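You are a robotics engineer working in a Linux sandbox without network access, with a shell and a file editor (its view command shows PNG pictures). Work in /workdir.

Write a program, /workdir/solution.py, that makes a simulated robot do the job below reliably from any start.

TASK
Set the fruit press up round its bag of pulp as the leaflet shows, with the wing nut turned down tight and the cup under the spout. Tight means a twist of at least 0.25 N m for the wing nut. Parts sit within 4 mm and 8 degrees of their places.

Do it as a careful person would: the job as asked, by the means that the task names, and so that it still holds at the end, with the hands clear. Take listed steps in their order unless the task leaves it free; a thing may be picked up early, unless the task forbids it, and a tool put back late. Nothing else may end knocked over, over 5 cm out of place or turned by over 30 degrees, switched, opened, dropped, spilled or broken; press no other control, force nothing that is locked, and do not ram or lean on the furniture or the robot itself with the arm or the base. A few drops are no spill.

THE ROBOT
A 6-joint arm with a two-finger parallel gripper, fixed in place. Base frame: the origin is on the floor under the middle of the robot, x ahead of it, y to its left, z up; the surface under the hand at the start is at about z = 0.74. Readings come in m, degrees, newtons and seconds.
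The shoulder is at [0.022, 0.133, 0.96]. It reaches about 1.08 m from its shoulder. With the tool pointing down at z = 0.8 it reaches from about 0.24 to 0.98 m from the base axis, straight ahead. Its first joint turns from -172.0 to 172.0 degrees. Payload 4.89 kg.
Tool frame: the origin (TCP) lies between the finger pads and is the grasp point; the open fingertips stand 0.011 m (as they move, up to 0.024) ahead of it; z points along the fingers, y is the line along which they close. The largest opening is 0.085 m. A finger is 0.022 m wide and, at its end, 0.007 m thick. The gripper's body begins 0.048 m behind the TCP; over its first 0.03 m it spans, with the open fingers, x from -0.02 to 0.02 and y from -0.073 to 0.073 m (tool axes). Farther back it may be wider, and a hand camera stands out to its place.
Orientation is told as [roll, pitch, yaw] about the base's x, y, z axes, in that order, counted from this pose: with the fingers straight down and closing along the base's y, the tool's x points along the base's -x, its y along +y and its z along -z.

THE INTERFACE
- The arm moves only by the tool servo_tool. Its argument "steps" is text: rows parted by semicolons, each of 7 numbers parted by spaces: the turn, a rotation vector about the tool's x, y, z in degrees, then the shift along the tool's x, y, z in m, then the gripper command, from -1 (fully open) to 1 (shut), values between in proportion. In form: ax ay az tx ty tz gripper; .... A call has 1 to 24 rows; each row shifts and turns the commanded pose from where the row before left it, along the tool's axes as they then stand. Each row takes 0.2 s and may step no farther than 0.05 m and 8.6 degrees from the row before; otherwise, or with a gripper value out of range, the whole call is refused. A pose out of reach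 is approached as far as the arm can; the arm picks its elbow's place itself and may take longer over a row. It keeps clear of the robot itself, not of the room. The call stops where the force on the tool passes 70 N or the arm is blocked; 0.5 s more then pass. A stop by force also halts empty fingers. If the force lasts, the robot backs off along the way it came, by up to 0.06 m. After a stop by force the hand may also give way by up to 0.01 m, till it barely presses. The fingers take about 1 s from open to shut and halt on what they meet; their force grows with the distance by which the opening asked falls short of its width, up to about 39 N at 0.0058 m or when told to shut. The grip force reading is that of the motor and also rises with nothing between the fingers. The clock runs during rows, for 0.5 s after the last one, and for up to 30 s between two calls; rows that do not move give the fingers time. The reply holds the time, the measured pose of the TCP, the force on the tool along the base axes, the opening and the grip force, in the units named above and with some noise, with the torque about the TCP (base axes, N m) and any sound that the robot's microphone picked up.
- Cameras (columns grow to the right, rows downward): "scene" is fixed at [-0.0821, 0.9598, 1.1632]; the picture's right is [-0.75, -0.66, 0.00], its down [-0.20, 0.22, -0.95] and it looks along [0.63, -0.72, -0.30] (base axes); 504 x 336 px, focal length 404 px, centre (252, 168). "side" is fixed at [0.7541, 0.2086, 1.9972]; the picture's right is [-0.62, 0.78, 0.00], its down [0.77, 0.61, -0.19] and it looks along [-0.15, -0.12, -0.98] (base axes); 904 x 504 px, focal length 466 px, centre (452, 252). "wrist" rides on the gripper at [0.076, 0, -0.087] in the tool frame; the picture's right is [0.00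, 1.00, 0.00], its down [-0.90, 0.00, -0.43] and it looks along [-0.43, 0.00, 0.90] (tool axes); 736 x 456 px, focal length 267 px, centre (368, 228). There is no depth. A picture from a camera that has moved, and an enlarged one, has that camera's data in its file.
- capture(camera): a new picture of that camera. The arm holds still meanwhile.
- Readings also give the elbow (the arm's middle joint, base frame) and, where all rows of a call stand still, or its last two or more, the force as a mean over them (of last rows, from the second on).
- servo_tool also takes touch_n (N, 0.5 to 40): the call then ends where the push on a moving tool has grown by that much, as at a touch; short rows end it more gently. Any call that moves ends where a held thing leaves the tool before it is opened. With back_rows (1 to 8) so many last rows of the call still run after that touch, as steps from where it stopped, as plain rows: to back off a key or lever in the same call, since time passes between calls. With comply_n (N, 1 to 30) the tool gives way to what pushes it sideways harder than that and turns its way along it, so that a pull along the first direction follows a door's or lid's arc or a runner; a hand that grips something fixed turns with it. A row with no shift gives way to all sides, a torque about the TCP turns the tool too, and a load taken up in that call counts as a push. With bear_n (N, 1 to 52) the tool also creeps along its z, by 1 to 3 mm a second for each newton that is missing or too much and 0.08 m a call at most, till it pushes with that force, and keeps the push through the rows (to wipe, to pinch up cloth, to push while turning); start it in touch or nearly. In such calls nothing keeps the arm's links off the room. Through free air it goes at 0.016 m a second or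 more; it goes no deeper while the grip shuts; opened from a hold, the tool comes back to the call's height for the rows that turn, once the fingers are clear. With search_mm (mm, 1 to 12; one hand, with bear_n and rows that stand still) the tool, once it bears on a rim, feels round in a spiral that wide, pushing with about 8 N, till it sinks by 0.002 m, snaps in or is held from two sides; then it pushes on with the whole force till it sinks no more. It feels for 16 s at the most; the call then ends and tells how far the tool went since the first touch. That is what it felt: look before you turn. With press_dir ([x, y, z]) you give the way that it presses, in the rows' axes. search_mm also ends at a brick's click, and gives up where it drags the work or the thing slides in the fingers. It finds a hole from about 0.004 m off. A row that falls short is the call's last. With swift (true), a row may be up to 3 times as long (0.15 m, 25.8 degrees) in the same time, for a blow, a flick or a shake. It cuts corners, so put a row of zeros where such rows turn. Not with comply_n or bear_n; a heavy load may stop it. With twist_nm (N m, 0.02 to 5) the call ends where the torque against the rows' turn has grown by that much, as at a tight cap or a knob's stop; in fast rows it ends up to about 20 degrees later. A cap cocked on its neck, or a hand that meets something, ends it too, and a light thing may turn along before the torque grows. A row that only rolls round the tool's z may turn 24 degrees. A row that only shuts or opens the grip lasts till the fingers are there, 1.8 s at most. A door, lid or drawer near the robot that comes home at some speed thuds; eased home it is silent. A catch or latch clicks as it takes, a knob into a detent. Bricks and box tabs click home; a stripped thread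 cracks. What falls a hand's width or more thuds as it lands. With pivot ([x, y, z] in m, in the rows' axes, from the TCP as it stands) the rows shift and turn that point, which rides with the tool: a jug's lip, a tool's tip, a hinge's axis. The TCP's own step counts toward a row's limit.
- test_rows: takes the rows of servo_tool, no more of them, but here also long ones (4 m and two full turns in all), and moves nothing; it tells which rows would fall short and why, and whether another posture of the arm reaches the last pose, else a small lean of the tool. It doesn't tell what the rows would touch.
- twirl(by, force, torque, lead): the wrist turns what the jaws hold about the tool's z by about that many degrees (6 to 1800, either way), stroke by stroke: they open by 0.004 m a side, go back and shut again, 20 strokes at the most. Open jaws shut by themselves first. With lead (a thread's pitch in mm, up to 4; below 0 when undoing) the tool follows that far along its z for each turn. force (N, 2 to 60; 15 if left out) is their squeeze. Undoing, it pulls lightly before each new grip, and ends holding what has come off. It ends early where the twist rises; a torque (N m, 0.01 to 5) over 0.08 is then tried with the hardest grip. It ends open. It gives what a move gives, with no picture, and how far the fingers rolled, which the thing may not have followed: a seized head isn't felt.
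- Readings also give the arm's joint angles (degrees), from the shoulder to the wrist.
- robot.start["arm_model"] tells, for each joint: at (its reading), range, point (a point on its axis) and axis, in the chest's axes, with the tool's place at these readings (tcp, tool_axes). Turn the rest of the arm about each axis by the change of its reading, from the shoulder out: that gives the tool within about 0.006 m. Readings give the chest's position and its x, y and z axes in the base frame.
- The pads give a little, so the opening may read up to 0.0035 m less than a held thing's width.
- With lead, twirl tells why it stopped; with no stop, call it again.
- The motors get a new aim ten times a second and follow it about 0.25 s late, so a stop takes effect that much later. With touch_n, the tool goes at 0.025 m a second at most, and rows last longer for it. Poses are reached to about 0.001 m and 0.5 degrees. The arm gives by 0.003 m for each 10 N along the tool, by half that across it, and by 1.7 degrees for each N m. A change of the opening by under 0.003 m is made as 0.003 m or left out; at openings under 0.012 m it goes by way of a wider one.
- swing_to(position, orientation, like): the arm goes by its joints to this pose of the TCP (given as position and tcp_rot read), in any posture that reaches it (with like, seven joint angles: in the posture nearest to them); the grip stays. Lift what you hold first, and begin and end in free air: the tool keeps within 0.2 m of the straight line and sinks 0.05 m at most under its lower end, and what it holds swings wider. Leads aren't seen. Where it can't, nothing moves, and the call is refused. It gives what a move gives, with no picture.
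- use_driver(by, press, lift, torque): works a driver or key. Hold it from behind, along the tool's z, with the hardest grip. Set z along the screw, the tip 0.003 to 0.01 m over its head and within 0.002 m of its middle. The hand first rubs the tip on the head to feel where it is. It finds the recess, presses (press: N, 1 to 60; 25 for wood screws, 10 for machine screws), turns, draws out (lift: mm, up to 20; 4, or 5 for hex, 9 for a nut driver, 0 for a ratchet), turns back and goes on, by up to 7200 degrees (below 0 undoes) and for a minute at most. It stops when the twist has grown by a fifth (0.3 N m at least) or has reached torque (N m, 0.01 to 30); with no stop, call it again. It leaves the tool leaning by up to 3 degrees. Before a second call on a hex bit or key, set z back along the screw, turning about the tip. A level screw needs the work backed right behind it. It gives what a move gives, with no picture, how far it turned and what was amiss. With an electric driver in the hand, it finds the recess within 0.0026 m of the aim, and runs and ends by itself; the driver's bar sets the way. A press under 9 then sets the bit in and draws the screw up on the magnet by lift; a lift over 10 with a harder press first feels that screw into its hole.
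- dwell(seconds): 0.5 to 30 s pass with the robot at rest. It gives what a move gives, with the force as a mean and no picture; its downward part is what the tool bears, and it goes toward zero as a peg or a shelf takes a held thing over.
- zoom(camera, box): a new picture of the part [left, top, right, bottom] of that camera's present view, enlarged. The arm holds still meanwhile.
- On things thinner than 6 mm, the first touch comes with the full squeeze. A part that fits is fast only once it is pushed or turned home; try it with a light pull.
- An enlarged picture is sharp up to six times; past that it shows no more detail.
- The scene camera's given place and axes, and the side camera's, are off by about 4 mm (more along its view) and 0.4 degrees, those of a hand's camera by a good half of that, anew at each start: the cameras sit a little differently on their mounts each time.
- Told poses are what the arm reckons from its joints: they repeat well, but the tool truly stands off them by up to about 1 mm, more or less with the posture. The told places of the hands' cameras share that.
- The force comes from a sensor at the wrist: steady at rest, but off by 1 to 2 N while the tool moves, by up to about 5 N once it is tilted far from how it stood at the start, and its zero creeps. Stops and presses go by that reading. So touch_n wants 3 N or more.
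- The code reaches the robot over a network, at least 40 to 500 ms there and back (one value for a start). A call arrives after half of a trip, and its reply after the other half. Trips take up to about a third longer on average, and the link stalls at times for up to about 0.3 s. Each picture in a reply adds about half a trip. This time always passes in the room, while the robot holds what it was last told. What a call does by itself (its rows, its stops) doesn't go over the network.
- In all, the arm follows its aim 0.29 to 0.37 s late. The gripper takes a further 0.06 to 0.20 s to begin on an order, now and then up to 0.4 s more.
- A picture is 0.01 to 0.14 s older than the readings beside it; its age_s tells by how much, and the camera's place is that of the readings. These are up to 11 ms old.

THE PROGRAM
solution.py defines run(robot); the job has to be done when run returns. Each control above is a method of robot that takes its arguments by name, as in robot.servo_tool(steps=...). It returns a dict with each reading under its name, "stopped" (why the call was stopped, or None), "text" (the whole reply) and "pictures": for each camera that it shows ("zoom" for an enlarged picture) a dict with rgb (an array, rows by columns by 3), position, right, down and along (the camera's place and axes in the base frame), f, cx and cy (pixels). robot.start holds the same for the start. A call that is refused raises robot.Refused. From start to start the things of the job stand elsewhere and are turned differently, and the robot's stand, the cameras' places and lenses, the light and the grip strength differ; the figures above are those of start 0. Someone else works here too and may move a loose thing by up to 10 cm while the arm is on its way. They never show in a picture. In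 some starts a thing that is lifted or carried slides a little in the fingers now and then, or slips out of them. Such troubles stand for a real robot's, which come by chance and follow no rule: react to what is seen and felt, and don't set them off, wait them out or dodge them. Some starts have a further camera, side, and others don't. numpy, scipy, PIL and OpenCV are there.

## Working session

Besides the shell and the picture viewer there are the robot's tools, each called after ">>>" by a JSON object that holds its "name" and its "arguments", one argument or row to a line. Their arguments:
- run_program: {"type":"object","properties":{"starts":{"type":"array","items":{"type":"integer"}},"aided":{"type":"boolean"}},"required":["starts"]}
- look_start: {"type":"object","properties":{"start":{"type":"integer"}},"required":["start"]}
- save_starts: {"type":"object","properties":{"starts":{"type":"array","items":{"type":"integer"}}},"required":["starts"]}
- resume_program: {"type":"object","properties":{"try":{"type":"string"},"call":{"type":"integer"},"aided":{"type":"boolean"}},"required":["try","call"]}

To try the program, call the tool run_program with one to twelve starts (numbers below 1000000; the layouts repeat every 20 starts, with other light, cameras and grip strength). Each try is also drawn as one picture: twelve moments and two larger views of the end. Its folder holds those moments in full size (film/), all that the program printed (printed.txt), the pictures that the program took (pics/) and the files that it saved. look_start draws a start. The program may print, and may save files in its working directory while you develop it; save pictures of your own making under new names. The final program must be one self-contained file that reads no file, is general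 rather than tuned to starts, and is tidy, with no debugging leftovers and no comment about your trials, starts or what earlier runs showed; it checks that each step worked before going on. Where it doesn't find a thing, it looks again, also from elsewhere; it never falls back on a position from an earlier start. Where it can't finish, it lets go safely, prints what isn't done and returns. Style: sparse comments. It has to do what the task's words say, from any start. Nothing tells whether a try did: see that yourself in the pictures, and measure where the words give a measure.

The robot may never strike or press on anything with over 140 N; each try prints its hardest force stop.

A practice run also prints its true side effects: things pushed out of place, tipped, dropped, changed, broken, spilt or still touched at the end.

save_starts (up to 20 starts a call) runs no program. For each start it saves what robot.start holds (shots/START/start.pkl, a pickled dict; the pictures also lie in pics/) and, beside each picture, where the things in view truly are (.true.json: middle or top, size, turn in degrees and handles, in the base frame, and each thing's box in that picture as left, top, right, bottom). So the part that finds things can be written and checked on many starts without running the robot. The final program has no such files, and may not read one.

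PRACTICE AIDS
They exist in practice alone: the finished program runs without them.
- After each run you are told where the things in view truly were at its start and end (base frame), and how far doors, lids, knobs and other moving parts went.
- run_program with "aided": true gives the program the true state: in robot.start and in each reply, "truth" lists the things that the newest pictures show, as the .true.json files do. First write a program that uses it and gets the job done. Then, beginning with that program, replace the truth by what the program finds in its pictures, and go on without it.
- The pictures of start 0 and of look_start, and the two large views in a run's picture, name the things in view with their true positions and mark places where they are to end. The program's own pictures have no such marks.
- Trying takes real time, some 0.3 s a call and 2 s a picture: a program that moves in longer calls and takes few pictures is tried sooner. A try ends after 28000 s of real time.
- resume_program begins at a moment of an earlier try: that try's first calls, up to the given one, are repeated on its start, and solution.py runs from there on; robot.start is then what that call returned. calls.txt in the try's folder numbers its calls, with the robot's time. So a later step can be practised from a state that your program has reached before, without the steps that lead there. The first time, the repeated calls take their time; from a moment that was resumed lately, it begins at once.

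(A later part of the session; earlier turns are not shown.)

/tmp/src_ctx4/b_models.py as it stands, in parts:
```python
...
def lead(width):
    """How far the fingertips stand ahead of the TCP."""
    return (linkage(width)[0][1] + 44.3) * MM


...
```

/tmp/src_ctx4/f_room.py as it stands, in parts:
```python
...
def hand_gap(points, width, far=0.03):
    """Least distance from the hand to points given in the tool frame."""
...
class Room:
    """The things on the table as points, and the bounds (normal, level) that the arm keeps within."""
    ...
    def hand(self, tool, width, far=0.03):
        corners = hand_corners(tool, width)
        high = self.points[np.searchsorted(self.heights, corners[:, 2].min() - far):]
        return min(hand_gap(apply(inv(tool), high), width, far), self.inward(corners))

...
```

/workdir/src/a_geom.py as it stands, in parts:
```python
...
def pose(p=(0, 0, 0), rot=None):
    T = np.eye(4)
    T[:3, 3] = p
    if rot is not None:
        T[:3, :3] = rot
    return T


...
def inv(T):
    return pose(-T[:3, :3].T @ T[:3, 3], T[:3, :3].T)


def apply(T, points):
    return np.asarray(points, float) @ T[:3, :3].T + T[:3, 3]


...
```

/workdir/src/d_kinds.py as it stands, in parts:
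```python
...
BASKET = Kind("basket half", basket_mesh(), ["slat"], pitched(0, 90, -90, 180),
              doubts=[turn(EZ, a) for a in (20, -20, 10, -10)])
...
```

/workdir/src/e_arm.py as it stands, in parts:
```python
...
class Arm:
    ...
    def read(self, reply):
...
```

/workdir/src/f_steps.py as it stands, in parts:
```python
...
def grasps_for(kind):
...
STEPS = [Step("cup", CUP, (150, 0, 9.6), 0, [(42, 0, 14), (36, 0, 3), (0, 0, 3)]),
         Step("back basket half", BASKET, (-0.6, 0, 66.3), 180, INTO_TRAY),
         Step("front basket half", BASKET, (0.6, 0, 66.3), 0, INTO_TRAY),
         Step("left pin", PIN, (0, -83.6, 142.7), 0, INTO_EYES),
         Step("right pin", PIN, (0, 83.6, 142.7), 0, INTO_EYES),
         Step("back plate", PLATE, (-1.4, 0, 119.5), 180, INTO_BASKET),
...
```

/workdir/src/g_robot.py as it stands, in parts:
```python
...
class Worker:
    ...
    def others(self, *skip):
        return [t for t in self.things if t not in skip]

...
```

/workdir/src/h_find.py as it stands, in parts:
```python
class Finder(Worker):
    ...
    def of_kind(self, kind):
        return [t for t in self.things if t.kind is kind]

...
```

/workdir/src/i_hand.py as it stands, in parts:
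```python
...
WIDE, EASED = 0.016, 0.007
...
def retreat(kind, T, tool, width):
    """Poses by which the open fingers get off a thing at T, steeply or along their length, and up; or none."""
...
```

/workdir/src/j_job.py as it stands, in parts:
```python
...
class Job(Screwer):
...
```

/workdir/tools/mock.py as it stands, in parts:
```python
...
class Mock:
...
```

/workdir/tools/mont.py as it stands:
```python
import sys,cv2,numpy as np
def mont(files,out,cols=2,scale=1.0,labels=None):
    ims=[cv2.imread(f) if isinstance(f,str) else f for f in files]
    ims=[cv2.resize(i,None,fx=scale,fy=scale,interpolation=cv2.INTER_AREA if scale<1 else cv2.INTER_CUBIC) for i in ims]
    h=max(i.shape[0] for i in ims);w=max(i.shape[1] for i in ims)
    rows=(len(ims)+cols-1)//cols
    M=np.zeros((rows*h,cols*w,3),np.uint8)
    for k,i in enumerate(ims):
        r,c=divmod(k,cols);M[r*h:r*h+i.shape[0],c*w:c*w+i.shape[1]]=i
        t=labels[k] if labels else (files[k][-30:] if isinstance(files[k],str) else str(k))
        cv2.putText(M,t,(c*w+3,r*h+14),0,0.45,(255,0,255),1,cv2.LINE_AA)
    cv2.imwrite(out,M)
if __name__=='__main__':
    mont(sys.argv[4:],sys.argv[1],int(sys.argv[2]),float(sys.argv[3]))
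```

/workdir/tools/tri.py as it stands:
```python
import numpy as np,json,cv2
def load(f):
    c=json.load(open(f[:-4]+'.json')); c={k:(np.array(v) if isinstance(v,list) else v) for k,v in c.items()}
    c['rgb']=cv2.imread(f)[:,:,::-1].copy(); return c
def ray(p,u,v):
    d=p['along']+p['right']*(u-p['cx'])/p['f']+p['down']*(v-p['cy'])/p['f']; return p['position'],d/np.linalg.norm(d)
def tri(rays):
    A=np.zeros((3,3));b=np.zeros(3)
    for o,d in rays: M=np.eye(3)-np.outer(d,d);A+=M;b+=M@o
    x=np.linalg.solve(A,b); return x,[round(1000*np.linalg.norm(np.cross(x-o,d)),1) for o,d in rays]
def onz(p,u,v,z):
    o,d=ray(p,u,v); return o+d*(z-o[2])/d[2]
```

```bash
cd /workdir; cat src/h_find.py src/j_job.py; ls tools; cat tools/runmock.py tools/x_trace.py
```

```text
class Finder(Worker):
    """Finds the press and the parts."""

    COUNTS = {BASKET: 2, PLATE: 2, HOLDER: 1, BLOCK: 4, NUT: 1, DISC: 1, WASHER: 1, CUP: 1, PIN: 2}
    standing = 2

    def on_press(self, x, y, z=0.0):
        return apply(self.press.pose, (x, y, z))

    @property
    def back(self):
        return bearing(-self.press.pose[:3, 0])

    def over_board(self, points, margin=0.0):
        x, y, _ = apply(inv(self.press.pose), points).T
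        return (np.abs(x - 0.0441) < 0.1477 + margin) & (np.abs(y) < 0.1077 + margin)

    def of_kind(self, kind):
        return [t for t in self.things if t.kind is kind]

    def find_press(self):
        first = 0.7 * bearing(self.arm.tool[:3, 3])
        floor = grid(shift(z=TABLE), (-0.6, 1.1), (-1.1, 1.1), PRESS.grain)
        for yaw in first + np.array([0, -40, 40, -80, 80]):
            if not self.go_see(apply(turn(EZ, yaw), (0.6, 0, TABLE)), 0.68, yaw, 20):
                continue
            for merit, T in detect([self.look()], PRESS, floor, [], 1):
                if merit > 0.2 and self.measure_press(T):
                    return
        raise Trouble("the press wasn't found")

    def measure_press(self, guess):
        """Looks at the press from above at three turns of the wrist."""
        self.things = [Thing(PRESS, guess)]
        middle, yaw = guess[:3, 3], bearing(guess[:3, 3])
        around = middle + [(x, y, z) for x in (-0.16, 0.16) for y in (-0.16, 0.16) for z in (0, 0.06)]
        views = []
        for turned in (-115, 0, 115):
            self.travel(upright(middle + 0.34 * EZ, yaw + turned))
            views.append(self.look(around))
        found = detect(views, PRESS, grid(guess, (-0.06, 0.06), (-0.06, 0.06), PRESS.grain), [], 1)
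        self.things = []
        guesses = [T @ shift(x, y) for _, T in [*found, (0, guess)] for x in (-0.006, 0, 0.006) for y in (-0.006, 0, 0.006)]
        support, T, lens = max((calibrate(views, PRESS.mesh, T, self.lens) for T in guesses), key=lambda c: c[0])
        if support < 0.65:
            return False
        self.lens = lens
        self.press = Thing(PRESS, spot(*T[:3, 3], bearing(T[:3, 0])))
        self.things = [self.press]
        beside = grid(T, (-0.12, 0.16), (-0.22, 0.22), 0.008)
        logs = np.vstack([np.log(v.sample(v.smooth[None], 0, beside[v.sees(beside, self.bodies())]) + 6) for v in views])
        self.grey = np.median(logs[np.ptp(logs - np.median(logs, 0), axis=1) < 0.15], 0)
        return True

    def find_leaflet(self):
        self.go_see(self.on_press(-0.15, 0, 0.1), 0.6, self.back, 35)
        places = grid(self.press.pose, (-0.6, 0.2), (-0.7, 0.7), LEAFLET.grain)
        found = detect([self.look()], LEAFLET, places, self.bodies(), 1)
        self.things += [Thing(LEAFLET, T) for merit, T in found if merit > 0.12]

    def missing(self):
        return [kind for kind, count in self.COUNTS.items() if len(self.of_kind(kind)) < count]

    def holes(self):
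        return [holder.pose @ spot(x, 0, 0.025, 90) for holder in self.of_kind(HOLDER) for x in (0.0218, -0.0218)]

    def in_holder(self, thing):
        return thing.kind is PIN and any(norm((hole - thing.pose)[:3, 3]) < 0.004 for hole in self.holes())

    def add(self, kind, T, views):
        self.things.append(Thing(kind, T))
        if kind is HOLDER:
            holes = sorted(self.holes(), key=lambda hole: -PIN.weigh(views, hole, self.bodies(), 0.002)[0])
            self.things += [Thing(PIN, hole) for hole in holes[:self.standing]]

    def forget(self, thing):
        pins = [t for t in self.things if thing.kind is HOLDER and self.in_holder(t)]
        self.standing = len(pins) if thing.kind is HOLDER else self.standing
        self.things = self.others(thing, *pins)

    def view_of(self, point, distance, yaw, lean, reach=0.26):
        self.go_see(point, distance, yaw, lean)
        flat = grid(pose(point, self.press.pose[:3, :3]), (-reach, reach), (-reach, reach), reach / 3)
        return self.look(flat)

    def gather(self, views):
        """Adds the upright parts that show in the views and are still missing."""
        for kind in self.missing():
            if kind is not PIN:
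                places = grid(self.press.pose, (-0.35, 0.28), (-0.68, 0.68), kind.grain)
                for merit, T in detect(views, kind, places, self.bodies(), self.COUNTS[kind] - len(self.of_kind(kind))):
                    if merit > 0.48 and not self.over_board(apply(T, kind.mesh.middle), 0.005):
                        self.add(kind, T, views)

    def survey(self):
        """Looks over both halves of the table, then closer wherever something may hide."""
        for side in (1, -1):
            outward = bearing(side * self.press.pose[:3, 1])
            self.gather([self.view_of(self.on_press(0.05, side * 0.33), 0.55, self.back, 15),
                         self.view_of(self.on_press(0, side * 0.3), 0.55, outward, 15)])
        for x, y in [(x, side * y) for y in (0.25, 0.47) for side in (-1, 1) for x in (0.14, -0.14)] + [(0.16, 0)]:
            if self.missing():
                self.gather([self.view_of(self.on_press(x, y), 0.4, self.back, 0)])
        points = apply(inv(self.press.pose), np.vstack([apply(t.pose, t.kind.mesh.points) for t in self.things]))
        for way in (-EX, EY, -EY):
            normal = self.press.pose[:3, :3] @ way
            self.bounds.append((normal, normal @ self.press.pose[:3, 3] + max((points @ way).max() + 0.1, 0.4)))


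class Seeker(Finder):
    """Finds parts that have been moved or have fallen."""

    def perches(self, point, reach, step):
        """Spots round a point where a thing may lie: on the table, or on top of what stands there."""
        spots = grid(shift(*point[:2], TABLE), (-reach, reach), (-reach, reach), step)
        spots = spots[apply(inv(self.press.pose), spots)[:, 0] < 0.27]
        cloud = Room(self.others(*self.of_kind(LEAFLET)), []).points
        for p, near in zip(spots, cKDTree(cloud[:, :2]).query_ball_point(spots[:, :2], 0.004)):
            p[2] = cloud[near, 2].max(initial=TABLE)
        return spots

    def footing(self, kind, T, room):
        """1 if a thing could rest at T; less if it would float, sink in or stand askew on its own."""
        if overlaps(kind, T, [t.pose for t in self.of_kind(kind)]):
            return 0.0
        points = apply(T, kind.cloud)
        height = points[:, 2].min() - TABLE
        propped = max(ramp(height, 0.002, 0.006), ramp(kind.nearest_rest(T)[0], 10, 20))
        return 1 - 0.5 * max(propped * max(0.1, ramp(room.load(points), 0.003, 0.007)), ramp(-height, 0.002, 0.006))

    def locate(self, views, kind, places, guesses):
        """Poses of a thing that may lie any way up or lean on something, as (merit, pose), the best first."""
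        others, room = self.bodies(), Room(self.things, [])

        def ranked(fits):
            return sorted(((merit * self.footing(kind, T, room), T) for merit, T in fits), key=merit_of, reverse=True)

        guesses = guesses + [T for view in views for _, T in rummage(view, kind, places, others)]
        rough = ranked(kind.weigh(views, T, others, 0.008, 12) for T in guesses)
        return ranked(kind.judge(views, T, others, 0.006, 12) for _, T in rough[:6])

    def flattened(self, views, kind, T):
        """The pose fitted anew as lying on the table, if it is near that."""
        tilt, k, T = kind.nearest_rest(T)
        up, middle, rest = T[2, :3], pose(kind.mesh.middle), kind.rests[k][0]
        level = T @ middle @ turn(unit(np.cross(rest[2, :3], up)), tilt) @ inv(middle)
        height = apply(level, kind.mesh.points)[:, 2].min() - TABLE
        flat = tilt < 4 and abs(height) < 0.002
        return kind.weigh(views, raised(level, -height), self.bodies(), 0.002)[1] if flat else T

    def recover(self, kind, views, point):
        """Looks closely at what might be a missing thing in the views; True if one is found."""
        guesses = [self.press.pose @ step.target for step in STEPS if step.kind is kind] + self.holes() * (kind is PIN)
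        visited = []
        for merit, T in self.locate(views, kind, self.perches(point, 0.3, kind.grain), guesses):
            middle, size = apply(T, kind.mesh.middle), kind.mesh.radius
            if merit < 0.15 or any(norm(middle - p) < 0.03 for p in visited):
                continue
            visited.append(middle)
            close = [self.view_of(middle, 0.2 + size, self.back + a, 25, 0.03 + size) for a in (0, 120, -120)]
            merit, T = self.locate(close, kind, self.perches(middle, 0.02 + size / 2, kind.grain / 2), [T])[0]
            if merit > 0.5:
                self.add(kind, self.flattened(close, kind, T), close)
                return True
        return False

    def review(self, views):
        """Forgets the loose things that the views ought to show but don't."""
        for thing in [t for t in self.things if t.kind in self.COUNTS and not t.step and not self.in_holder(t)]:
            points, others = apply(thing.pose, thing.kind.skin), self.bodies(thing)
            showing = [view for view in views if view.sees(points, others).mean() > 0.6]
            if showing:
                merit, T = thing.kind.judge(showing, thing.pose, others, 0.004)
                if merit < 0.45 or gap(T, thing.pose)[0] > 0.004:
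                    self.forget(thing)

    def look_round(self, point):
        """Looks about a point from three sides, and on over the table till nothing is missing."""
        beyond = [self.on_press(x, y) for x in (0.08, -0.15) for y in (0, 0.25, -0.25, 0.5, -0.5)]
        for p in [np.r_[point[:2], TABLE], *sorted(beyond, key=lambda p: norm(p - point))]:
            views = [self.view_of(p, 0.45, self.back + turned, 12) for turned in (0, 110, -110)]
            self.review(views)
            for kind in self.COUNTS:
                while kind in self.missing() and self.recover(kind, views, p):
                    pass
            if not self.missing():
                return


# ---------------------------------------------------------------- the wing nut

PITCH, TIGHT, WING_PLAY = 0.002, 0.65, 60


class Screwer(Handler):
    def clockwise(self, nut, degrees, stride, sink=0.0):
        axis, turns = pose(nut.pose[:3, 3]), np.linspace(0, degrees, 1 + int(np.ceil(degrees / stride)))
        return [axis @ spot(0, 0, -sink * a / 360, -a) @ inv(axis) @ self.arm.tool for a in [*turns[1:], degrees, degrees]]

    def sight_nut(self, nut):
        """Measures the nut's height and turn on the spindle."""
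        view = self.look(self.points_of(nut, *self.of_kind(BASKET)))
        middle = (*self.sight_press(view)[:2, 3], nut.pose[2, 3])
        best = (0.0, nut.pose)
        for turned, dz in [(0, 0)] + [(a, dz) for dz in (0, 0.006, -0.006) for a in range(0, 180, 15)]:
            if best[0] < 0.7:
                guess = raised(spot(*middle, bearing(nut.pose[:3, 0]) + turned), dz)
                T, support = fit([view], NUT.mesh, guess, slack(SAME, (1, 1, 2), (0.5, 0.5, 8)), self.bodies(nut), 0.005)
                best = max(best, (support * NUT.colour([view], T, self.bodies(nut)), T), key=lambda b: b[0])
        if best[0] < 0.4:
            raise Trouble("the wing nut isn't seen on the spindle")
        nut.pose = spot(*best[1][:3, 3], bearing(best[1][:3, 0]))

    def straddle(self, nut, width):
        """Brings the open fingers down beside the hub, with the wrist wound back."""
        arm, self.grasp = self.arm, grasps_for(NUT)[0]

        def goal():
            poses = [nut.pose @ twin @ self.grasp.pose for twin in ENDS]
            return min(poses, key=lambda T: np.inf if arm.solve(T) is None else (arm.solve(T)[5] + 160) % 360)

        arm.command = jaw_command(width)
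        for _ in range(2):
            self.travel(raised(goal(), 0.04))
            self.sight_nut(nut)
            if gap(arm.tool, goal())[1] < 10:
                return self.move(line(arm.tool, goal(), 0.005) + [goal()], touch_n=6)
        raise Trouble("the fingers don't get beside the wing nut")

    def turn_hub(self, nut):
        """One stroke with the hub in the fingers; True if the nut ran freely."""
        arm = self.arm
        free = arm.follow(self.clockwise(nut, max(120 - arm.joints[5], 2), 7.5, 1.5 * PITCH), twist_nm=0.15)
        nut.pose = arm.tool @ self.grip
        return free

    def push_wings(self, nut):
        """One stroke with the open fingers on the wings, since the pads would slip on the hub; True if tight."""
        arm = self.arm
        rest, start, tight = arm.moment[2], arm.joints[5], False
        for _ in range(int((160 - start) / 6)):
            arm.follow(self.clockwise(nut, 6, 2), twist_nm=2 * TIGHT)
            tight = arm.moment[2] - rest > TIGHT
            if tight:
                break
        nut.pose = nut.pose @ turn(EZ, -max(arm.joints[5] - start - WING_PLAY, 0))
        self.withdraw(arm.tool @ turn(EZ, -20))
        return tight

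    def screw_down(self, nut):
        """Runs the nut down by its hub and tightens it; True if it is tight on the washer."""
        seat, bears, troubles = (self.press.pose @ nut.step.target)[2, 3], False, 0
        for _ in range(30):
            try:
                self.straddle(nut, 0.06 if bears else self.grasp.width + WIDE)
                height = nut.pose[2, 3] - seat
                tight = bears and height < 0.004 and self.push_wings(nut)
                if not bears:
                    self.arm.jaws(0)
                    self.held, self.grip = nut, inv(self.arm.tool) @ nut.pose
                    bears = not self.turn_hub(nut) or height < -0.001
                bears = bears and height < 0.004
                self.release()
                if tight:
                    return True
            except Trouble:
                self.release()
                troubles += 1
                if troubles > 3:
                    break
        return False


# ---------------------------------------------------------------- the job

class Job(Screwer):
    def let_go(self):
        """Backs out the way it came and puts down what is still held."""
        arm = self.arm
        for _ in range(3):
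            arm.follow([arm.tool] * 3)
            if self.held and not self.holding():
                self.held.pose = arm.tool @ self.grip
                self.forget(self.held)
                self.held = None
            while self.trail:
                arm.follow(line(arm.tool, self.trail.pop(), 0.005), touch_n=12)
            if not self.held:
                return arm.jaws(max(arm.width + EASED, 0.06))
            with suppress(Trouble):
                return self.put_down()

    def do(self, step, shunned):
        thing, goal, (grasp, taken, twin) = self.choose(step, shunned)
        before = thing.middle
        try:
            self.pick(thing, grasp, taken)
            self.bring(goal, twin)
            self.seat(goal, twin)
            if goal.kind is NUT:
                self.turn_hub(thing)
            self.release()
        except Trouble:
            self.let_go()
            self.look_round(thing.middle)
            if any(norm(t.middle - before) < 0.005 for t in self.of_kind(thing.kind)):
                shunned.append(grasp)
            return
        if goal is not step:
            self.forget(thing)
            return self.look_round(thing.middle)
        thing.step = step
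        if step.kind is NUT and not self.screw_down(thing):
            thing.step = None
            raise Trouble("the wing nut doesn't come tight")
        self.inspect([t for t in self.things if t.step and norm(t.step.target[:3, 3] - step.target[:3, 3]) < 0.06
                      and t.step.target[2, 3] == step.target[2, 3]])

    def undone(self):
        return [step for step in STEPS if all(t.step is not step for t in self.things)]

    def work(self):
        self.find_press()
        self.find_leaflet()
        self.survey()
        tries, shunned = Counter(), []
        while self.undone():
            step = self.undone()[0]
            tries[step] += 1
            if tries[step] > 8:
                raise Trouble(f"the {step.name} doesn't get into its place")
            self.do(step, shunned)
            if not self.undone():
                self.go_see(self.on_press(0.1, 0, 0.05), 0.4, self.back, 20)
                self.inspect(self.of_kind(CUP))


def run(robot):
    Job(robot).work()
brief.sh
build.py
cal.py
col0.py
crop.py
dev.py
ed.py
inhand.pkl
inhand.py
inhand_data.py
layouts.pkl
layouts.py
lg.sh
lib0.py
m_hand.py
m_leaf.py
m_parts.py
m_parts2.py
m_pin.py
m_press.py
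m_press2.py
meas.py
meshes0.py
mock.py
mont.py
ov.py
runmock.py
showdump.py
slides.py
tri.py
why.py
x_survey.py
x_trace.py
exec(open('/workdir/tools/dev.py').read()); exec(open('/workdir/tools/mock.py').read()); exec(compile(open('/workdir/tools/x_trace.py').read(),'x_trace','exec'))
for k in map(int,sys.argv[1:]):
    os.makedirs(f'/tmp/mock{k}',exist_ok=True); os.chdir(f'/tmp/mock{k}'); LOG.clear(); t0=time.time(); m=Mock(k); job=run(m)
    print(k,f'done {sum(bool(t.step) for t in job.things)} t{m.t:.0f} calls{m.calls} pics{m.pics} real{time.time()-t0:.0f}',m.worst,flush=True)
import pickle,time,traceback
LOG=[]
def log(*a): LOG.append(' '.join(str(x) for x in a))
def mm(v,d=1): return np.round(np.asarray(v,float)*1000,d).tolist()
def dd(A,B):
    d=inv(A)@B; return f'{mm(d[:3,3])}{np.round(np.degrees(untwist(d)[3:]),1).tolist()}'.replace(' ','')
class Rec:
    def __init__(s,r): s.r=r; s.start=r.start; s.Refused=r.Refused; s.n=0; s.calls=[]; s.truth=None; s.job=None
    def __getattr__(s,name):
        def f(**k):
            s.n+=1; r=getattr(s.r,name)(**k); s.truth=r.get('truth') or s.truth
            s.calls.append((name,k,{a:b for a,b in r.items() if a!='pictures'}))
            if name=='test_rows' and 'row' in str(r.get('would fall short')): log('   ',s.n,'TEST',r['text'][:200])
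            if name in('servo_tool','dwell'):
                extra={a:b for a,b in k.items() if a!='steps'}; snd=[f'{a}={b}' for a,b in r.items() if 'sound' in a or 'heard' in a]
                if (r['stopped'] and 'force on the tool changed' not in r['stopped']) or snd: log('   ',s.n,f"t{r['clock']:.0f}",extra,'STOP' ,str(r['stopped'])[11:60],'z',mm(r['position'][2]-.74),'F',r['force'],'M',r['moment'],'w',mm(r['width']),*snd)
            return r
        return f
def traced(job,rec):
    def wrapm(name,after):
        old=getattr(job,name,None)
        if old is None: return
        def f(*a,**k):
            pre=dict(grip=job.grip,t=time.time(),poses={t:t.pose for t in job.things})
            try: r=old(*a,**k)
            except Trouble as e:
                if not getattr(e,'logged',0): log('  !',rec.n,name,type(e).__name__,str(e)[:120]); e.logged=1
                raise
            m=after(r,pre,*a,**k)
            if m: log(' ',rec.n,name,m)
            return r
        setattr(job,name,f)
    def off(t):
        c=[x for x in rec.truth or [] if t.kind.name in x['name']]
        if not c: return ''
        x=min(c,key=lambda x:norm(x['centre']-t.middle)); return f'T{mm(x["centre"]-t.middle,0)}tilt{x["tilt"]}'.replace(' ','')
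    def plan(r,pre,thing,step,*a,**k):
        target=job.press.pose@step.target
        if r is None: return f'none {step.name} {time.time()-pre["t"]:.1f}s'
        g,i,j=r[:3]; A,B=thing.pose@i@g.pose,target@j@g.pose
        return f'{"SPARE "*(step.kind is None)}w{mm(g.width)} at{mm((g.pose@g.pads)[:3,3],0)} bite{mm(lead(g.width)-g.pads[2,3])} lean {angle(A[:3,2],-EZ):.0f}/{angle(B[:3,2],-EZ):.0f} {time.time()-pre["t"]:.1f}s'
    wrapm('plan',plan)
    wrapm('recheck',lambda r,pre,t,*a,**k:f'{r} {dd(pre["poses"][t],t.pose)}')
    wrapm('pick',lambda r,pre,*a,**k:f'w{mm(job.arm.width)} F{job.arm.force.tolist()}')
    wrapm('sight_load',lambda r,pre,*a,**k:f'{r:.2f} {dd(job.grasp.pads@SAME,job.grip@job.grasp.pose@job.grasp.pads)} {off(job.held)}')
    wrapm('sight_place',lambda r,pre,v,st,*a,**k:dd(job.press.pose@st.target,r))
    wrapm('lower',lambda r,pre,*a,**k:mm(r))
    wrapm('misfit',lambda r,pre,v,t,st,*a,**k:f'{mm(r[0])} {r[1]:.1f} {r[2]:.2f} at{mm(apply(inv(job.press.pose),t.middle))} {off(t)}')
    wrapm('push_wings',lambda r,pre,n,*a,**k:f'{r} M{max(c[2]["moment"][2] for c in rec.calls[-4:])}')
    wrapm('review',lambda r,pre,*a,**k:f'gone {[t.kind.name for t in pre["poses"] if t not in job.things]} new {[(t.kind.name,mm(t.middle,0)) for t in job.things if t not in pre["poses"]]} missing {[k.name for k in job.missing()]}')
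    wrapm('straddle',lambda r,pre,n,*a,**k:f'nut{mm(apply(inv(job.press.pose),n.pose[:3,3]))} w{mm(job.arm.width)} j{job.arm.joints[5]}')
    wrapm('survey',lambda r,pre,*a,**k:f'missing {[k.name for k in job.missing()]} lens {dd(pose((0.076,0,-0.087),(turn(EY,-25.5)@turn(EZ,90))[:3,:3]),job.lens)} press {mm(job.press.pose[:3,3])} {job.back:.1f} leaf {len(job.of_kind(LEAFLET))}')
    for name in ('travel','move','bring','withdraw','sight_nut','release','seat','pick','lower','put_down','choose','aim'): wrapm(name,lambda *a,**k:None)
    old=job.do
    def do(step,*a,**k): log('==',rec.n,step.name); return old(step,*a,**k)
    job.do=do
    look=job.look; job.shots=[]
    def lk(*a,**k):
        v=look(*a,**k); job.shots.append(dict(n=rec.n,tool=job.arm.tool,width=job.arm.width,lens=job.lens,grey=job.grey,things=[(t.kind.name,t.pose) for t in job.things],held=job.things.index(job.held) if job.held else None)); return v
    job.look=lk
def run(robot):
    rec=Rec(robot); job=Job(rec); traced(job,rec)
    try: job.work()
    except Exception: log(traceback.format_exc()[-900:]); print('EXC',traceback.format_exc()[-100:])
    print('troubles:',sum(' ! ' in l for l in LOG))
    open('log.txt','w').write('\n'.join(LOG)+'\n'); pickle.dump(dict(calls=rec.calls,shots=job.shots,start={k:v for k,v in robot.start.items() if k!='pictures'},things=[(t.kind.name,t.pose) for t in job.things]),open('rec.pkl','wb'))
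    return job
```

```bash
cd /workdir; cat tools/mock.py tools/dev.py tools/why.py tools/ed.py tools/brief.sh tools/lg.sh; cat /tmp/mock13/log.txt | head -30
```

```text
# kinematic stand-in for the robot with a flat renderer: catches plain mistakes and tests planning offline
COL=dict(red=(150,35,35),brown=(125,87,62),slat=(160,115,76),pale=(190,149,98),brass=(170,135,45),pulp=(195,175,125),black=(45,45,45),blue=(110,115,150),white=(190,190,190),steel=(215,215,220),paper=(190,190,188),print=(110,70,50))
class Mock:
    class Refused(Exception): pass
    def __init__(s,k):
        lay=pickle.load(open('/workdir/tools/layouts.pkl','rb'))[k%20]; st=pickle.load(open(f'/workdir/shots/{k}/start.pkl','rb'))
        by={x.name:x for x in KINDS.values()}; s.P=lay['press']
        s.things=[Thing(PRESS,s.P),Thing(LEAFLET,s.P@spot(-.23,.36,0,-10))]+[Thing(by[n],T) for n,T in lay['parts']]
        s.start=st; s.arm=Arm(s); s.tool=s.arm.forward(s.arm.joints)[0]; s.q=s.arm.joints; s.w=.0853; s.held=None; s.t=0; s.calls=0; s.pics=0; s.hook=None; s.worst=(1,'')
        s.lens=pose((0.076,0,-0.087),(turn(EY,-25.5)@turn(EZ,90))[:3,:3]); s.nut=0
        s.start={**st,**s.reply(None),'pictures':{'wrist':s.shot()}}
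    def reply(s,stop):
        j=np.zeros(7); j[s.arm.used]=s.q
        return {'position':s.tool[:3,3].copy(),'tcp_rot':Rotation.from_matrix((s.tool@DOWN)[:3,:3]).as_euler('xyz',degrees=True),'width':s.w,'force':[0,0,0],'moment':[0,0,max(0,getattr(s,'crank',0)-60)*.02],'joint angles':j,'stopped':stop,'clock':s.t,'grip_force':0,'text':''}
    def shot(s,box=(0,0,736,456)):
        s.pics+=1; C=s.tool@s.lens; z=min(736/(box[2]-box[0]),456/(box[3]-box[1])); W,H=int((box[2]-box[0])*z),int((box[3]-box[1])*z); f=266.6*z; c=(np.array([368,228])-box[:2])*z
        im=np.full((H,W,3),150,np.float32); zb=np.zeros((H,W),np.float32)
        for m,T in [t.body for t in s.things]+[(hand_mesh(s.w),s.tool)]:
            Q=apply(inv(C)@T,m.points)[m.faces]; ok=(np.linalg.det(Q)<-1e-13)&(Q[:,:,2].min(1)>.005); Q=Q[ok]
            px=f*Q[:,:,:2]/Q[:,:,2:]+c-.5; lo=np.clip(np.ceil(px.min(1)),0,[W,H]).astype(int); hi=np.clip(np.floor(px.max(1))+1,0,[W,H]).astype(int)
            sh=0.72+0.28*(m.normals[ok]@T[:3,:3].T)@unit(np.array([.3,.4,1])); M=np.linalg.inv(Q); mat=m.material[ok]
            for i in np.flatnonzero((hi>lo).all(1)):
                x=((np.arange(lo[i,0],hi[i,0])+.5-c[0])/f)[None,:,None]; y=((np.arange(lo[i,1],hi[i,1])+.5-c[1])/f)[:,None,None]
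                b=x*M[i,0]+y*M[i,1]+M[i,2]; d=b.sum(2); sl=np.s_[lo[i,1]:hi[i,1],lo[i,0]:hi[i,0]]; k=(b.min(2)>=0)&(d>zb[sl])
                zb[sl][k]=d[k]; im[sl][k]=np.array(COL[mat[i]])*sh[i]
        return dict(rgb=im.astype(np.uint8),position=C[:3,3],right=C[:3,0],down=C[:3,1],along=C[:3,2],f=f,cx=c[0],cy=c[1])
    def capture(s,camera): return {'pictures':{'wrist':s.shot()},'stopped':None}
    def zoom(s,camera,box): return {'pictures':{'zoom':s.shot(np.array(box))},'stopped':None}
    def test_rows(s,steps): return {'would fall short':'none','stopped':None}
    def floor(s,t,T):
        z=apply(T,t.kind.mesh.points)[:,2].min()-.74
        for st in globals().get('STEPS',[]):
            G=s.P@st.target
            if st.kind is t.kind and norm((apply(T,t.kind.mesh.middle)-apply(G,t.kind.mesh.middle))[:2])<.005:
                return apply(T,t.kind.mesh.middle)[2]-apply(G,t.kind.mesh.middle)[2]-(max(0,.0134-s.nut/360*.004) if t.kind is NUT else 0)
        return z
    def servo_tool(s,steps,touch_n=None,twist_nm=None,**kw):
        s.calls+=1; R=np.array([[float(x) for x in r.split()] for r in steps.split(';')]); s.t+=.5
        if len(R)>24 or norm(R[:,3:6]).max()>.05 or any(norm(r[:3])>(24 if norm(r[:2])<1e-3 else 8.6) for r in R): raise s.Refused(str(R))
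        for r in R:
            s.t+=.2; T=s.tool@twist(np.r_[r[3:6],np.radians(r[:3])]); q=s.arm.solve(T,s.q)
            if q is None: return s.reply('falls short')
            stop=None
            if s.held:
                if s.held.kind is NUT and s.floor(s.held,T@s.grip)<.014 and T[2,3]>.9:
                    s.nut+=r[2]
                    if s.nut>3.4*360 and r[2]>0 and twist_nm: s.tool,s.q=T,q; s.held.pose=T@s.grip; return s.reply('twist')
                under=-s.floor(s.held,T@s.grip)
                if under>0 and T[2,3]<s.tool[2,3]: T=raised(T,under); stop='touch' if touch_n else None
                s.held.pose=T@s.grip
            s.tool,s.q=T,q; want=(1-r[6])/2*.0853
            if s.held and want>s.w+.001: s.held=None
            if not s.held:
                if want<s.w-.001:
                    for t in s.things[2:]:
                        p=apply(inv(T)@t.pose,t.kind.cloud); p=p[(abs(p[:,0])<.011)&(abs(p[:,1])<s.w/2)&(abs(p[:,2]-lead(want)+.019)<.019)]
                        if len(p)>2 and np.ptp(p[:,1])>want:
                            if t.kind is BLOCK:
                                t.pose=min((t.pose@block_roll(a) for a in range(-25,26)),key=lambda U:-abs((inv(T)@U)[1,1:3]).max()); p=apply(inv(T)@t.pose,t.kind.cloud); p=p[abs(p[:,0])<.011]
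                            want=np.ptp(p[:,1]); s.held=t; s.grip=shift(y=-(p[:,1].max()+p[:,1].min())/2)@inv(T)@t.pose; t.pose=T@s.grip; break
                s.w=want
            for t in s.things:
                if t is not s.held and norm(t.middle-T[:3,3])<.45:
                    g=hand_gap(apply(inv(T)@t.pose,t.kind.cloud),s.w,.002)
                    if g<s.worst[0]: s.worst=(round(g,4),t.kind.name,s.calls)
            if twist_nm and not s.held: s.crank=getattr(s,'crank',0)+r[2]
            if s.hook: stop=s.hook(s) or stop
            if stop: return s.reply(stop)
        return s.reply(None)
    def dwell(s,seconds): return s.reply(None)
import sys,pickle,json,glob,time,os
sys.path.insert(0,'/workdir/tools')
for f in sorted(glob.glob('/workdir/src/*.py')): exec(compile(open(f).read(),f,'exec'))
from tri import load
from mont import mont
np.set_printoptions(precision=4,suppress=True,linewidth=160)
KINDS={'basket half':BASKET,'locking pin':PIN,'half moon plate':PLATE,'press block':BLOCK,'pressure disc':DISC,'thrust washer':WASHER,'enamel cup':CUP,'wing nut':NUT,'pin holder':HOLDER}
def truepose(t):
    k=KINDS[t['name']]; x,y,z=t['centre']; z0=t['foot_top_z'][0]
    if k is BASKET: return k,spot(x,y,z0,t['yaw']+90)@shift(-0.0385)
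    if k is PLATE: return k,spot(x,y,z0,t['yaw']+90)@shift(-0.031)
    if k is PIN: return k,spot(x,y,z0+0.019,t['yaw']+90)
    return k,spot(x,y,z0,t['yaw'])
def draw(v,bodies,s=1,others=True):
    im=cv2.resize(np.clip(v.smooth[:,:,::-1],0,255).astype(np.uint8),None,fx=s,fy=s,interpolation=cv2.INTER_CUBIC)
    for i,(m,T) in enumerate(bodies):
        p,a,r=v.outline(m,T,bodies[:i]+bodies[i+1:] if others else (),count=900)
        for q in (v.project(apply(T,p))+0.5)*s-0.5: cv2.circle(im,(int(q[0]*16),int(q[1]*16)),6,(0,255,0),-1,cv2.LINE_AA,4)
    return im
BY={k.name:k for k in [*KINDS.values(),PRESS,LEAFLET]}
def shots(run):
    d=pickle.load(open(f'/workdir/runs/{run}/rec.pkl','rb')); fs=sorted(f for f in glob.glob(f'/workdir/runs/{run}/pics/*.png') if not os.path.basename(f).startswith('000'))
    out={}
    for s,f in zip(d['shots'],fs): s['file']=f; out[s['n']]=s
    return out,d
L0=pose((0.076,0,-0.087),(turn(EY,-25.5)@turn(EZ,90))[:3,:3])
def viewof(s,lens=None):
    p=load(s['file'])
    if lens is None: lens=s['lens'] if 'lens' in s else inv(s['tool'])@camera_of(p)@s['mount']
    return View(p,s['tool'],s['width'],lens,s['grey'])
def bodiesof(s): return [(BY[n].mesh,T) for n,T in s['things']]
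# why.py K : mock run that explains the first failed route
exec(open('/workdir/tools/dev.py').read()); exec(open('/workdir/tools/mock.py').read())
class Done(BaseException): pass
def why(s,poses,room,margin):
    j=None
    for i,T in enumerate(poses):
        j0=j; j=s.arm.solve(T,j)
        if j is None: return f'{i}/{len(poses)} ik from {None if j0 is None else np.round(j0).tolist()}'
        if room.links(s.arm.links(j))<.005: return f'{i}/{len(poses)} links'
        if room.hand(T,s.arm.width)<margin: return f'{i}/{len(poses)} hand {room.hand(T,s.arm.width):.4f} in {room.inward(hand_corners(T,s.arm.width)):.3f}'
        if s.held and room.load(apply(T@s.grip,s.held.kind.cloud[::3]))<margin: return f'{i}/{len(poses)} load {room.load(apply(T@s.grip,s.held.kind.cloud[::3])):.4f}'
    return 'ok'
for k in map(int,sys.argv[1:]):
    job=Job(Mock(k)); old=job.travel
    def travel(goal,route=None):
        if route is None and job.route(goal) is None:
            s=job; room=Room(s.others(s.held),s.bounds); print(k,np.round(s.arm.joints).tolist(),np.round(s.arm.solve(goal)).tolist())
            for level in (0.11,0.185,0.26):
                a,b=(s.over(T,level) for T in (s.arm.tool,goal))
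                if a is None or b is None: print(level,'over',a is None,b is None); continue
                print(level,why(s,[raised(T, max(0, TABLE + level - s.lowest(T))) for T in s.arm.swing(a,b)],room,.011),'|',why(s,line(s.arm.tool,a,.015),room,.003),'|',why(s,line(goal,b,.015),room,.003))
            raise Done
        return old(goal,route)
    job.travel=travel
    try: job.work()
    except Done: pass
def sub(f,a,b,n=1):
    s=open(f).read(); assert a in s,(f,a); open(f,'w').write(s.replace(a,b) if n==0 else s.replace(a,b,n))
def between(f,a,b,new):
    s=open(f).read(); i=s.index(a); j=s.index(b,i) if b else len(s); open(f,'w').write(s[:i]+new+s[j:])
#!/bin/bash
grep -e == -e plan -e '!' -e survey -e Error -e TEST $1 | cut -c1-130 | sed -E 's/^ *[0-9]+ //; s/\.0\b//g' | paste -sd' ' | sed 's/== /\n/g' | tr -s ' '
#!/bin/bash
# compact log: lg.sh run [from-pattern]
sed -n "/${2:-survey}/,\$p" /workdir/runs/$1/log.txt | sed -E "s/\.0\b//g; s/, /,/g; s/-0([],])/0\1/g; s/\{'touch_n': 4\} STOP row [0-9]+: the force on the tool changed by as[a-z ]*/touch/" | awk '/sight_load/{if(l2)print l2; l2=""; l="  "$1" L"$3$4$5;next} /sight_place/{p=$3;next} /^ +[0-9]+ t[0-9]+ touch /{next} /lower /&&!/==/{print l,"P"p,"low",$3;next} / pick /{next} {print}' | cut -c1-${3:-170}
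  29 survey missing [] lens [-0.0,0.0,-0.1][0.0,0.0,0.0] press [448.0, -442.4, 740.0] -44.6 leaf 1
== 29 cup
  29 plan w56.2 at[0.0, 0.0, 31.0] bite8.0 lean 0/0 0.1s
  34 recheck True [0.0,-0.0,0.0][-0.0,-0.0,-3.3]
  37 pick w56.8 F[0, 0, 0]
  42 sight_load 0.94 [0.0,-0.0,-0.1][0.0,-0.0,-0.0] 
  42 sight_place [-0.1,0.1,-0.0][-0.0,0.0,-0.0]
  44 sight_load 0.95 [0.0,-0.0,-0.0][0.0,-0.0,-0.0] 
  44 sight_place [-0.0,0.1,0.1][-0.0,-0.0,-0.0]
  46 sight_load 0.99 [-0.0,0.0,0.0][0.0,-0.0,-0.1] 
  46 sight_place [0.0,-0.0,0.1][-0.0,-0.0,-0.0]
    48 t76 {'touch_n': 4} STOP  z 52.7 F [0, 0, 0] M [0, 0, 0.0] w 56.8
  48 lower -0.1
  51 misfit 0.2 0.0 1.00 at[150.2, -0.0, 30.9] 
== 51 back basket half
  51 plan none back basket half 1.7s
  51 plan none back basket half 0.5s
  51 plan SPARE w10.1 at[70.0, 0.0, 78.0] bite11.0 lean 0/0 0.0s
  54 recheck True [-0.0,0.0,0.0][0.0,0.0,-0.0]
  57 pick w10.1 F[0, 0, 0]
  61 sight_load 0.98 [-0.0,0.0,-0.1][-0.0,-0.0,-0.0] 
  61 sight_place [0.0,0.0,0.0][0.0,0.0,0.0]
    63 t97 {'touch_n': 4} STOP  z 91.7 F [0, 0, 0] M [0, 0, 0.0] w 10.1
  63 lower 0.2
  75 review gone [] new [] missing ['basket half']
== 87 back basket half
  87 plan none back basket half 0.5s
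  87 plan none back basket half 0.5s
  87 plan SPARE w10.1 at[70.0, 0.0, 78.0] bite11.0 lean 0/0 0.0s
  91 recheck True [0.0,0.0,0.0][-0.0,-0.0,-0.0]
```

View /workdir/start0/pics/000_scene.png

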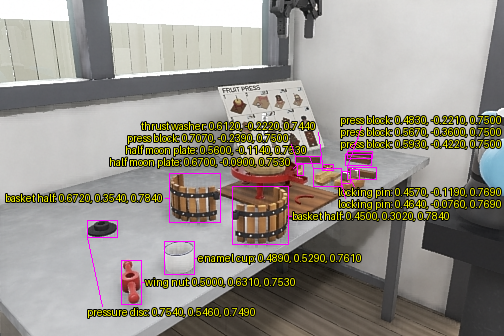

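```bash
cd /workdir; export OMP_NUM_THREADS=1; cat > /tmp/dbg.py <<'E'
exec(open('/workdir/tools/dev.py').read()); exec(open('/workdir/tools/mock.py').read())
m=Mock(13); job=Job(m); job.things=m.things; job.press=m.things[0]
step=STEPS[1]; thing=job.of_kind(BASKET)[0]; room=Room(job.others(thing),[])
for g in grasps_for(BASKET):
    if g.cost<0.1 and g.pose[2,2]<-.8 and g.fits:
        tool=job.press.pose@step.target@g.pose; path=retreat(BASKET,job.press.pose@step.target,tool,g.width)
        print(np.round(g.pose[:3,2],2),np.round(g.pose[:3,0],2),len(path),[round(1000*room.hand(U,g.width+EASED),1) for U in [tool]+path],[round(1000*room.hand(job.press.pose@step.target@o@g.pose,g.width),1) for o in step.way])
E
python3 /tmp/dbg.py
```

```text
[ 0.  0. -1.] [0. 1. 0.] 6 [np.float64(-2.6), np.float64(-1.0), np.float64(3.0), np.float64(10.6), np.float64(18.2), 30.0, 30.0] [30.0, np.float64(4.2)]
[ 0.    0.17 -0.98] [0.   0.98 0.17] 6 [np.float64(-2.0), np.float64(-0.2), np.float64(3.6), np.float64(11.0), np.float64(18.5), 30.0, 30.0] [30.0, np.float64(4.8)]
[ 0.   -0.17 -0.98] [ 0.    0.98 -0.17] 6 [np.float64(-2.0), np.float64(-0.2), np.float64(3.6), np.float64(11.0), np.float64(18.5), 30.0, 30.0] [30.0, np.float64(4.8)]
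[ 0.  0. -1.] [ 0. -1.  0.] 6 [np.float64(-2.6), np.float64(-1.0), np.float64(3.0), np.float64(10.6), np.float64(18.2), 30.0, 30.0] [30.0, np.float64(4.2)]
[ 0.    0.17 -0.98] [ 0.   -0.98 -0.17] 6 [np.float64(-2.0), np.float64(-0.2), np.float64(3.6), np.float64(11.0), np.float64(18.5), 30.0, 30.0] [30.0, np.float64(4.8)]
[ 0.   -0.17 -0.98] [ 0.   -0.98  0.17] 6 [np.float64(-2.0), np.float64(-0.2), np.float64(3.6), np.float64(11.0), np.float64(18.5), 30.0, 30.0] [30.0, np.float64(4.8)]
```

```bash
cd /workdir; ls /tmp/src_ctx4; grep -n -A32 "^class Grasp" /tmp/src_ctx4/f_*.py; grep -n -A12 "kind is BASKET" /tmp/src_ctx4/f_*.py; grep -h -A1 "== .* basket" runs/015_start*/log.txt | grep plan
```

```text
a_geom.py
b_models.py
c_view.py
d_kinds.py
e_arm.py
f_room.py
f_steps.py
g_robot.py
h_find.py
i_hand.py
j_job.py
/tmp/src_ctx4/f_steps.py:3:class Grasp:
/tmp/src_ctx4/f_steps.py-4-    """Jaws closing along `across` on a spot of a thing, the fingertips `bite` past it."""
/tmp/src_ctx4/f_steps.py-5-
/tmp/src_ctx4/f_steps.py-6-    def __init__(self, kind, across, way, width, middle, bite, cost):
/tmp/src_ctx4/f_steps.py-7-        self.kind, self.width, self.cost = kind, width, cost
/tmp/src_ctx4/f_steps.py-8-        self.pads = shift(z=lead(width) - bite)
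/tmp/src_ctx4/f_steps.py-9-        self.pose = pose(middle, np.column_stack([np.cross(across, way), across, way])) @ inv(self.pads)
/tmp/src_ctx4/f_steps.py-10-
/tmp/src_ctx4/f_steps.py-11-    @cached_property
/tmp/src_ctx4/f_steps.py-12-    def fits(self):
/tmp/src_ctx4/f_steps.py-13-        points = apply(inv(self.pose), self.kind.cloud)
/tmp/src_ctx4/f_steps.py-14-        return all(hand_gap(points, self.width + more, 0.002) > 0.001 for more in (0.004, 0.016))
/tmp/src_ctx4/f_steps.py-15-
/tmp/src_ctx4/f_steps.py-16-
/tmp/src_ctx4/f_steps.py-17-def grasps(kind, across, width, spots, bites, cost=0.0):
/tmp/src_ctx4/f_steps.py-18-    """Grasps from all round the closing axis; spots are (x, y, z, cost) and bites (depth, cost), in mm."""
/tmp/src_ctx4/f_steps.py-19-    leans = (0, 10, -10, 15, -15, 20, -20, 25, -25, 30, -30, 37, -37, 45)
/tmp/src_ctx4/f_steps.py-20-    ways = [turn(across, quarter + lean)[:3, :3] @ -EZ for quarter in (0, 90, 180, 270) for lean in leans]
/tmp/src_ctx4/f_steps.py-21-    return [Grasp(kind, side * across, way, width * MM, np.array(s[:3]) * MM, bite * MM, cost + s[3] + extra)
/tmp/src_ctx4/f_steps.py-22-            for side in (1, -1) for way in ways for s in spots for bite, extra in bites]
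/tmp/src_ctx4/f_steps.py-23-
/tmp/src_ctx4/f_steps.py-24-
/tmp/src_ctx4/f_steps.py-25-def both_ways(offsets, scale):
/tmp/src_ctx4/f_steps.py-26-    return [(side * d, (d / scale) ** 2) for d in offsets for side in ((1, -1) if d else (1,))]
/tmp/src_ctx4/f_steps.py-27-
/tmp/src_ctx4/f_steps.py-28-
/tmp/src_ctx4/f_steps.py-29-@lru_cache
/tmp/src_ctx4/f_steps.py-30-def grasps_for(kind):
/tmp/src_ctx4/f_steps.py-31-    if kind is CUP:
/tmp/src_ctx4/f_steps.py-32-        return grasps(kind, EY, 56.2, [(0, 0, 31, 0)], [(8, 0), (2, 0.5)])
/tmp/src_ctx4/f_steps.py-33-    if kind is BASKET:
/tmp/src_ctx4/f_steps.py-34-        slats = [(turn(EZ, 19.75 * k), cost) for k, cost in both_ways((0, 1, 2), 1.2)]
/tmp/src_ctx4/f_steps.py-35-        return [g for T, cost in slats
/tmp/src_ctx4/f_steps.py:33:    if kind is BASKET:
/tmp/src_ctx4/f_steps.py-34-        slats = [(turn(EZ, 19.75 * k), cost) for k, cost in both_ways((0, 1, 2), 1.2)]
/tmp/src_ctx4/f_steps.py-35-        return [g for T, cost in slats
/tmp/src_ctx4/f_steps.py-36-                for g in grasps(kind, T[:3, 0], 10.1, [(*apply(T, (70.1, 0, 78)), cost)], [(11, 0), (7, 0.6)])]
/tmp/src_ctx4/f_steps.py-37-    if kind is PIN:
/tmp/src_ctx4/f_steps.py-38-        return (grasps(kind, EX, 21.8, [(0, 0, 20, 0)], [(5, 0), (2, 0.6)])
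/tmp/src_ctx4/f_steps.py-39-                + grasps(kind, EY, 6, [(0, 0, 20, 0)], [(5, 0), (2, 0.6)], 2.5))
/tmp/src_ctx4/f_steps.py-40-    if kind is PLATE:
/tmp/src_ctx4/f_steps.py-41-        spots = [(31, y, 19, cost) for y, cost in both_ways((0, 8, 15, 21, 28), 32)]
/tmp/src_ctx4/f_steps.py-42-        return grasps(kind, EX, 15, spots, [(6.5, 0), (4, 0.15), (1.5, 0.5)])
/tmp/src_ctx4/f_steps.py-43-    if kind is BLOCK:
/tmp/src_ctx4/f_steps.py-44-        spots = [(x, 0, 10, cost) for x, cost in both_ways((0, 10, 17, 23, 30, 37), 32)]
/tmp/src_ctx4/f_steps.py-45-        return grasps(kind, EY, 20, spots, [(6, 0), (3, 0.1), (0, 0.5)])
  53 plan w10.1 at[70.0, 0.0, 78.0] bite11.0 lean 20/20 0.1s
  71 plan w10.1 at[70.0, 0.0, 78.0] bite11.0 lean 20/20 0.0s
  51 plan w10.1 at[70.0, 0.0, 78.0] bite11.0 lean 20/20 0.1s
  60 plan w10.1 at[66.0, 24.0, 78.0] bite11.0 lean 20/20 0.1s
  68 plan w10.1 at[70.0, 0.0, 78.0] bite11.0 lean 20/20 0.0s
  87 plan w10.1 at[70.0, 0.0, 78.0] bite11.0 lean 20/20 0.0s
  54 plan w10.1 at[70.0, 0.0, 78.0] bite11.0 lean 20/20 0.1s
  73 plan w10.1 at[70.0, 0.0, 78.0] bite11.0 lean 20/20 0.0s
  52 plan w10.1 at[70.0, 0.0, 78.0] bite11.0 lean 20/20 0.1s
  61 plan w10.1 at[70.0, 0.0, 78.0] bite11.0 lean 20/20 0.0s
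  79 plan w10.1 at[70.0, 0.0, 78.0] bite11.0 lean 20/20 0.0s
  51 plan w10.1 at[70.0, 0.0, 78.0] bite11.0 lean 20/20 0.1s
  69 plan w10.1 at[70.0, 0.0, 78.0] bite11.0 lean 20/20 0.0s
  54 plan w10.1 at[70.0, 0.0, 78.0] bite11.0 lean 20/20 0.1s
  73 plan w10.1 at[70.0, 0.0, 78.0] bite11.0 lean 20/20 0.0s
  81 plan w10.1 at[70.0, 0.0, 78.0] bite11.0 lean 20/20 0.0s
  61 plan w10.1 at[70.0, 0.0, 78.0] bite11.0 lean 20/20 0.1s
  80 plan w10.1 at[70.0, 0.0, 78.0] bite11.0 lean 20/20 0.0s
  52 plan w10.1 at[70.0, 0.0, 78.0] bite11.0 lean 20/20 0.1s
  74 plan w10.1 at[70.0, 0.0, 78.0] bite11.0 lean 20/20 0.0s
  54 plan w10.1 at[70.0, 0.0, 78.0] bite11.0 lean 20/20 0.1s
  73 plan w10.1 at[66.0, 24.0, 78.0] bite11.0 lean 20/20 0.1s
  51 plan w10.1 at[70.0, 0.0, 78.0] bite11.0 lean 20/20 0.1s
  70 plan w10.1 at[70.0, 0.0, 78.0] bite11.0 lean 20/20 0.0s
```

```bash
cd /workdir; export OMP_NUM_THREADS=1; cat > /tmp/dbg.py <<'E'
exec(open('/workdir/tools/dev.py').read())
for g in grasps_for(BASKET):
    if g.cost<0.1 and g.pose[2,2]<-.7 and g.pose[1,0]>0:
        points = apply(inv(g.pose), g.kind.cloud)
        padded = (np.abs(points[:, 0]) < 0.01) & (np.abs(points[:, 2] - lead(g.width) + 0.019) < 0.018)
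        print(np.round(g.pose[:3,2],2),padded.sum(),np.ptp(points[padded,1]),[hand_gap(points,g.width+m,.002) for m in (.004,.016)])
E
python3 /tmp/dbg.py; grep -n -B2 -A22 "^def hand_boxes" /tmp/src_ctx4/b_models.py | grep -n "face +"; diff /tmp/src_ctx4/b_models.py src/b_models.py; diff /tmp/src_ctx4/f_room.py src/f_room.py
```

```text
[ 0.  0. -1.] 141 0.010100000000000026 [np.float64(0.0019499999999999878), 0.002]
[ 0.    0.17 -0.98] 140 0.010100000000000026 [np.float64(0.0015179926333384742), 0.002]
[ 0.   -0.17 -0.98] 139 0.010100000000000026 [np.float64(0.0015179926333384742), 0.002]
[ 0.    0.26 -0.97] 131 0.010100000000000026 [np.float64(0.0009620563520813977), 0.002]
[ 0.   -0.26 -0.97] 130 0.010100000000000026 [np.float64(0.0009620563520813977), 0.002]
[ 0.    0.34 -0.94] 131 0.01109094097558233 [np.float64(0.0009590590244176827), 0.002]
[ 0.   -0.34 -0.94] 131 0.01109094097558233 [np.float64(0.0006668562160078661), 0.002]
[ 0.    0.42 -0.91] 130 0.01109094097558233 [np.float64(0.0003730489029080572), 0.002]
[ 0.   -0.42 -0.91] 129 0.011383143783992147 [np.float64(0.0006668562160078661), 0.002]
[ 0.    0.5  -0.87] 132 0.011233035959103188 [np.float64(-0.0002314759496470295), 0.002]
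[ 0.   -0.5  -0.87] 139 0.011383143783992147 [np.float64(0.00011405222994189659), 0.002]
[ 0.   0.6 -0.8] 138 0.01255384972651534 [np.float64(-0.0005038497265153264), 0.002]
[ 0.  -0.6 -0.8] 141 0.012576119422312043 [np.float64(-0.0005261194223120298), 0.002]
[ 0.    0.71 -0.71] 155 0.014178551593256122 [np.float64(-0.0017324956370368925), np.float64(-0.00044496699995817506)]
[ 0.   -0.71 -0.71] 152 0.01269296044494804 [np.float64(-0.0017324956370368925), np.float64(0.00020056919614118256)]
13:31-    links = [((face + 3.5, tip - 38), (face + 3.5, tip), 11, 3.5, 0),
14:32-             ((face + 9.5, tip - 42), (face + 8.5, tip - 6), 7, 3.5, 0),
```

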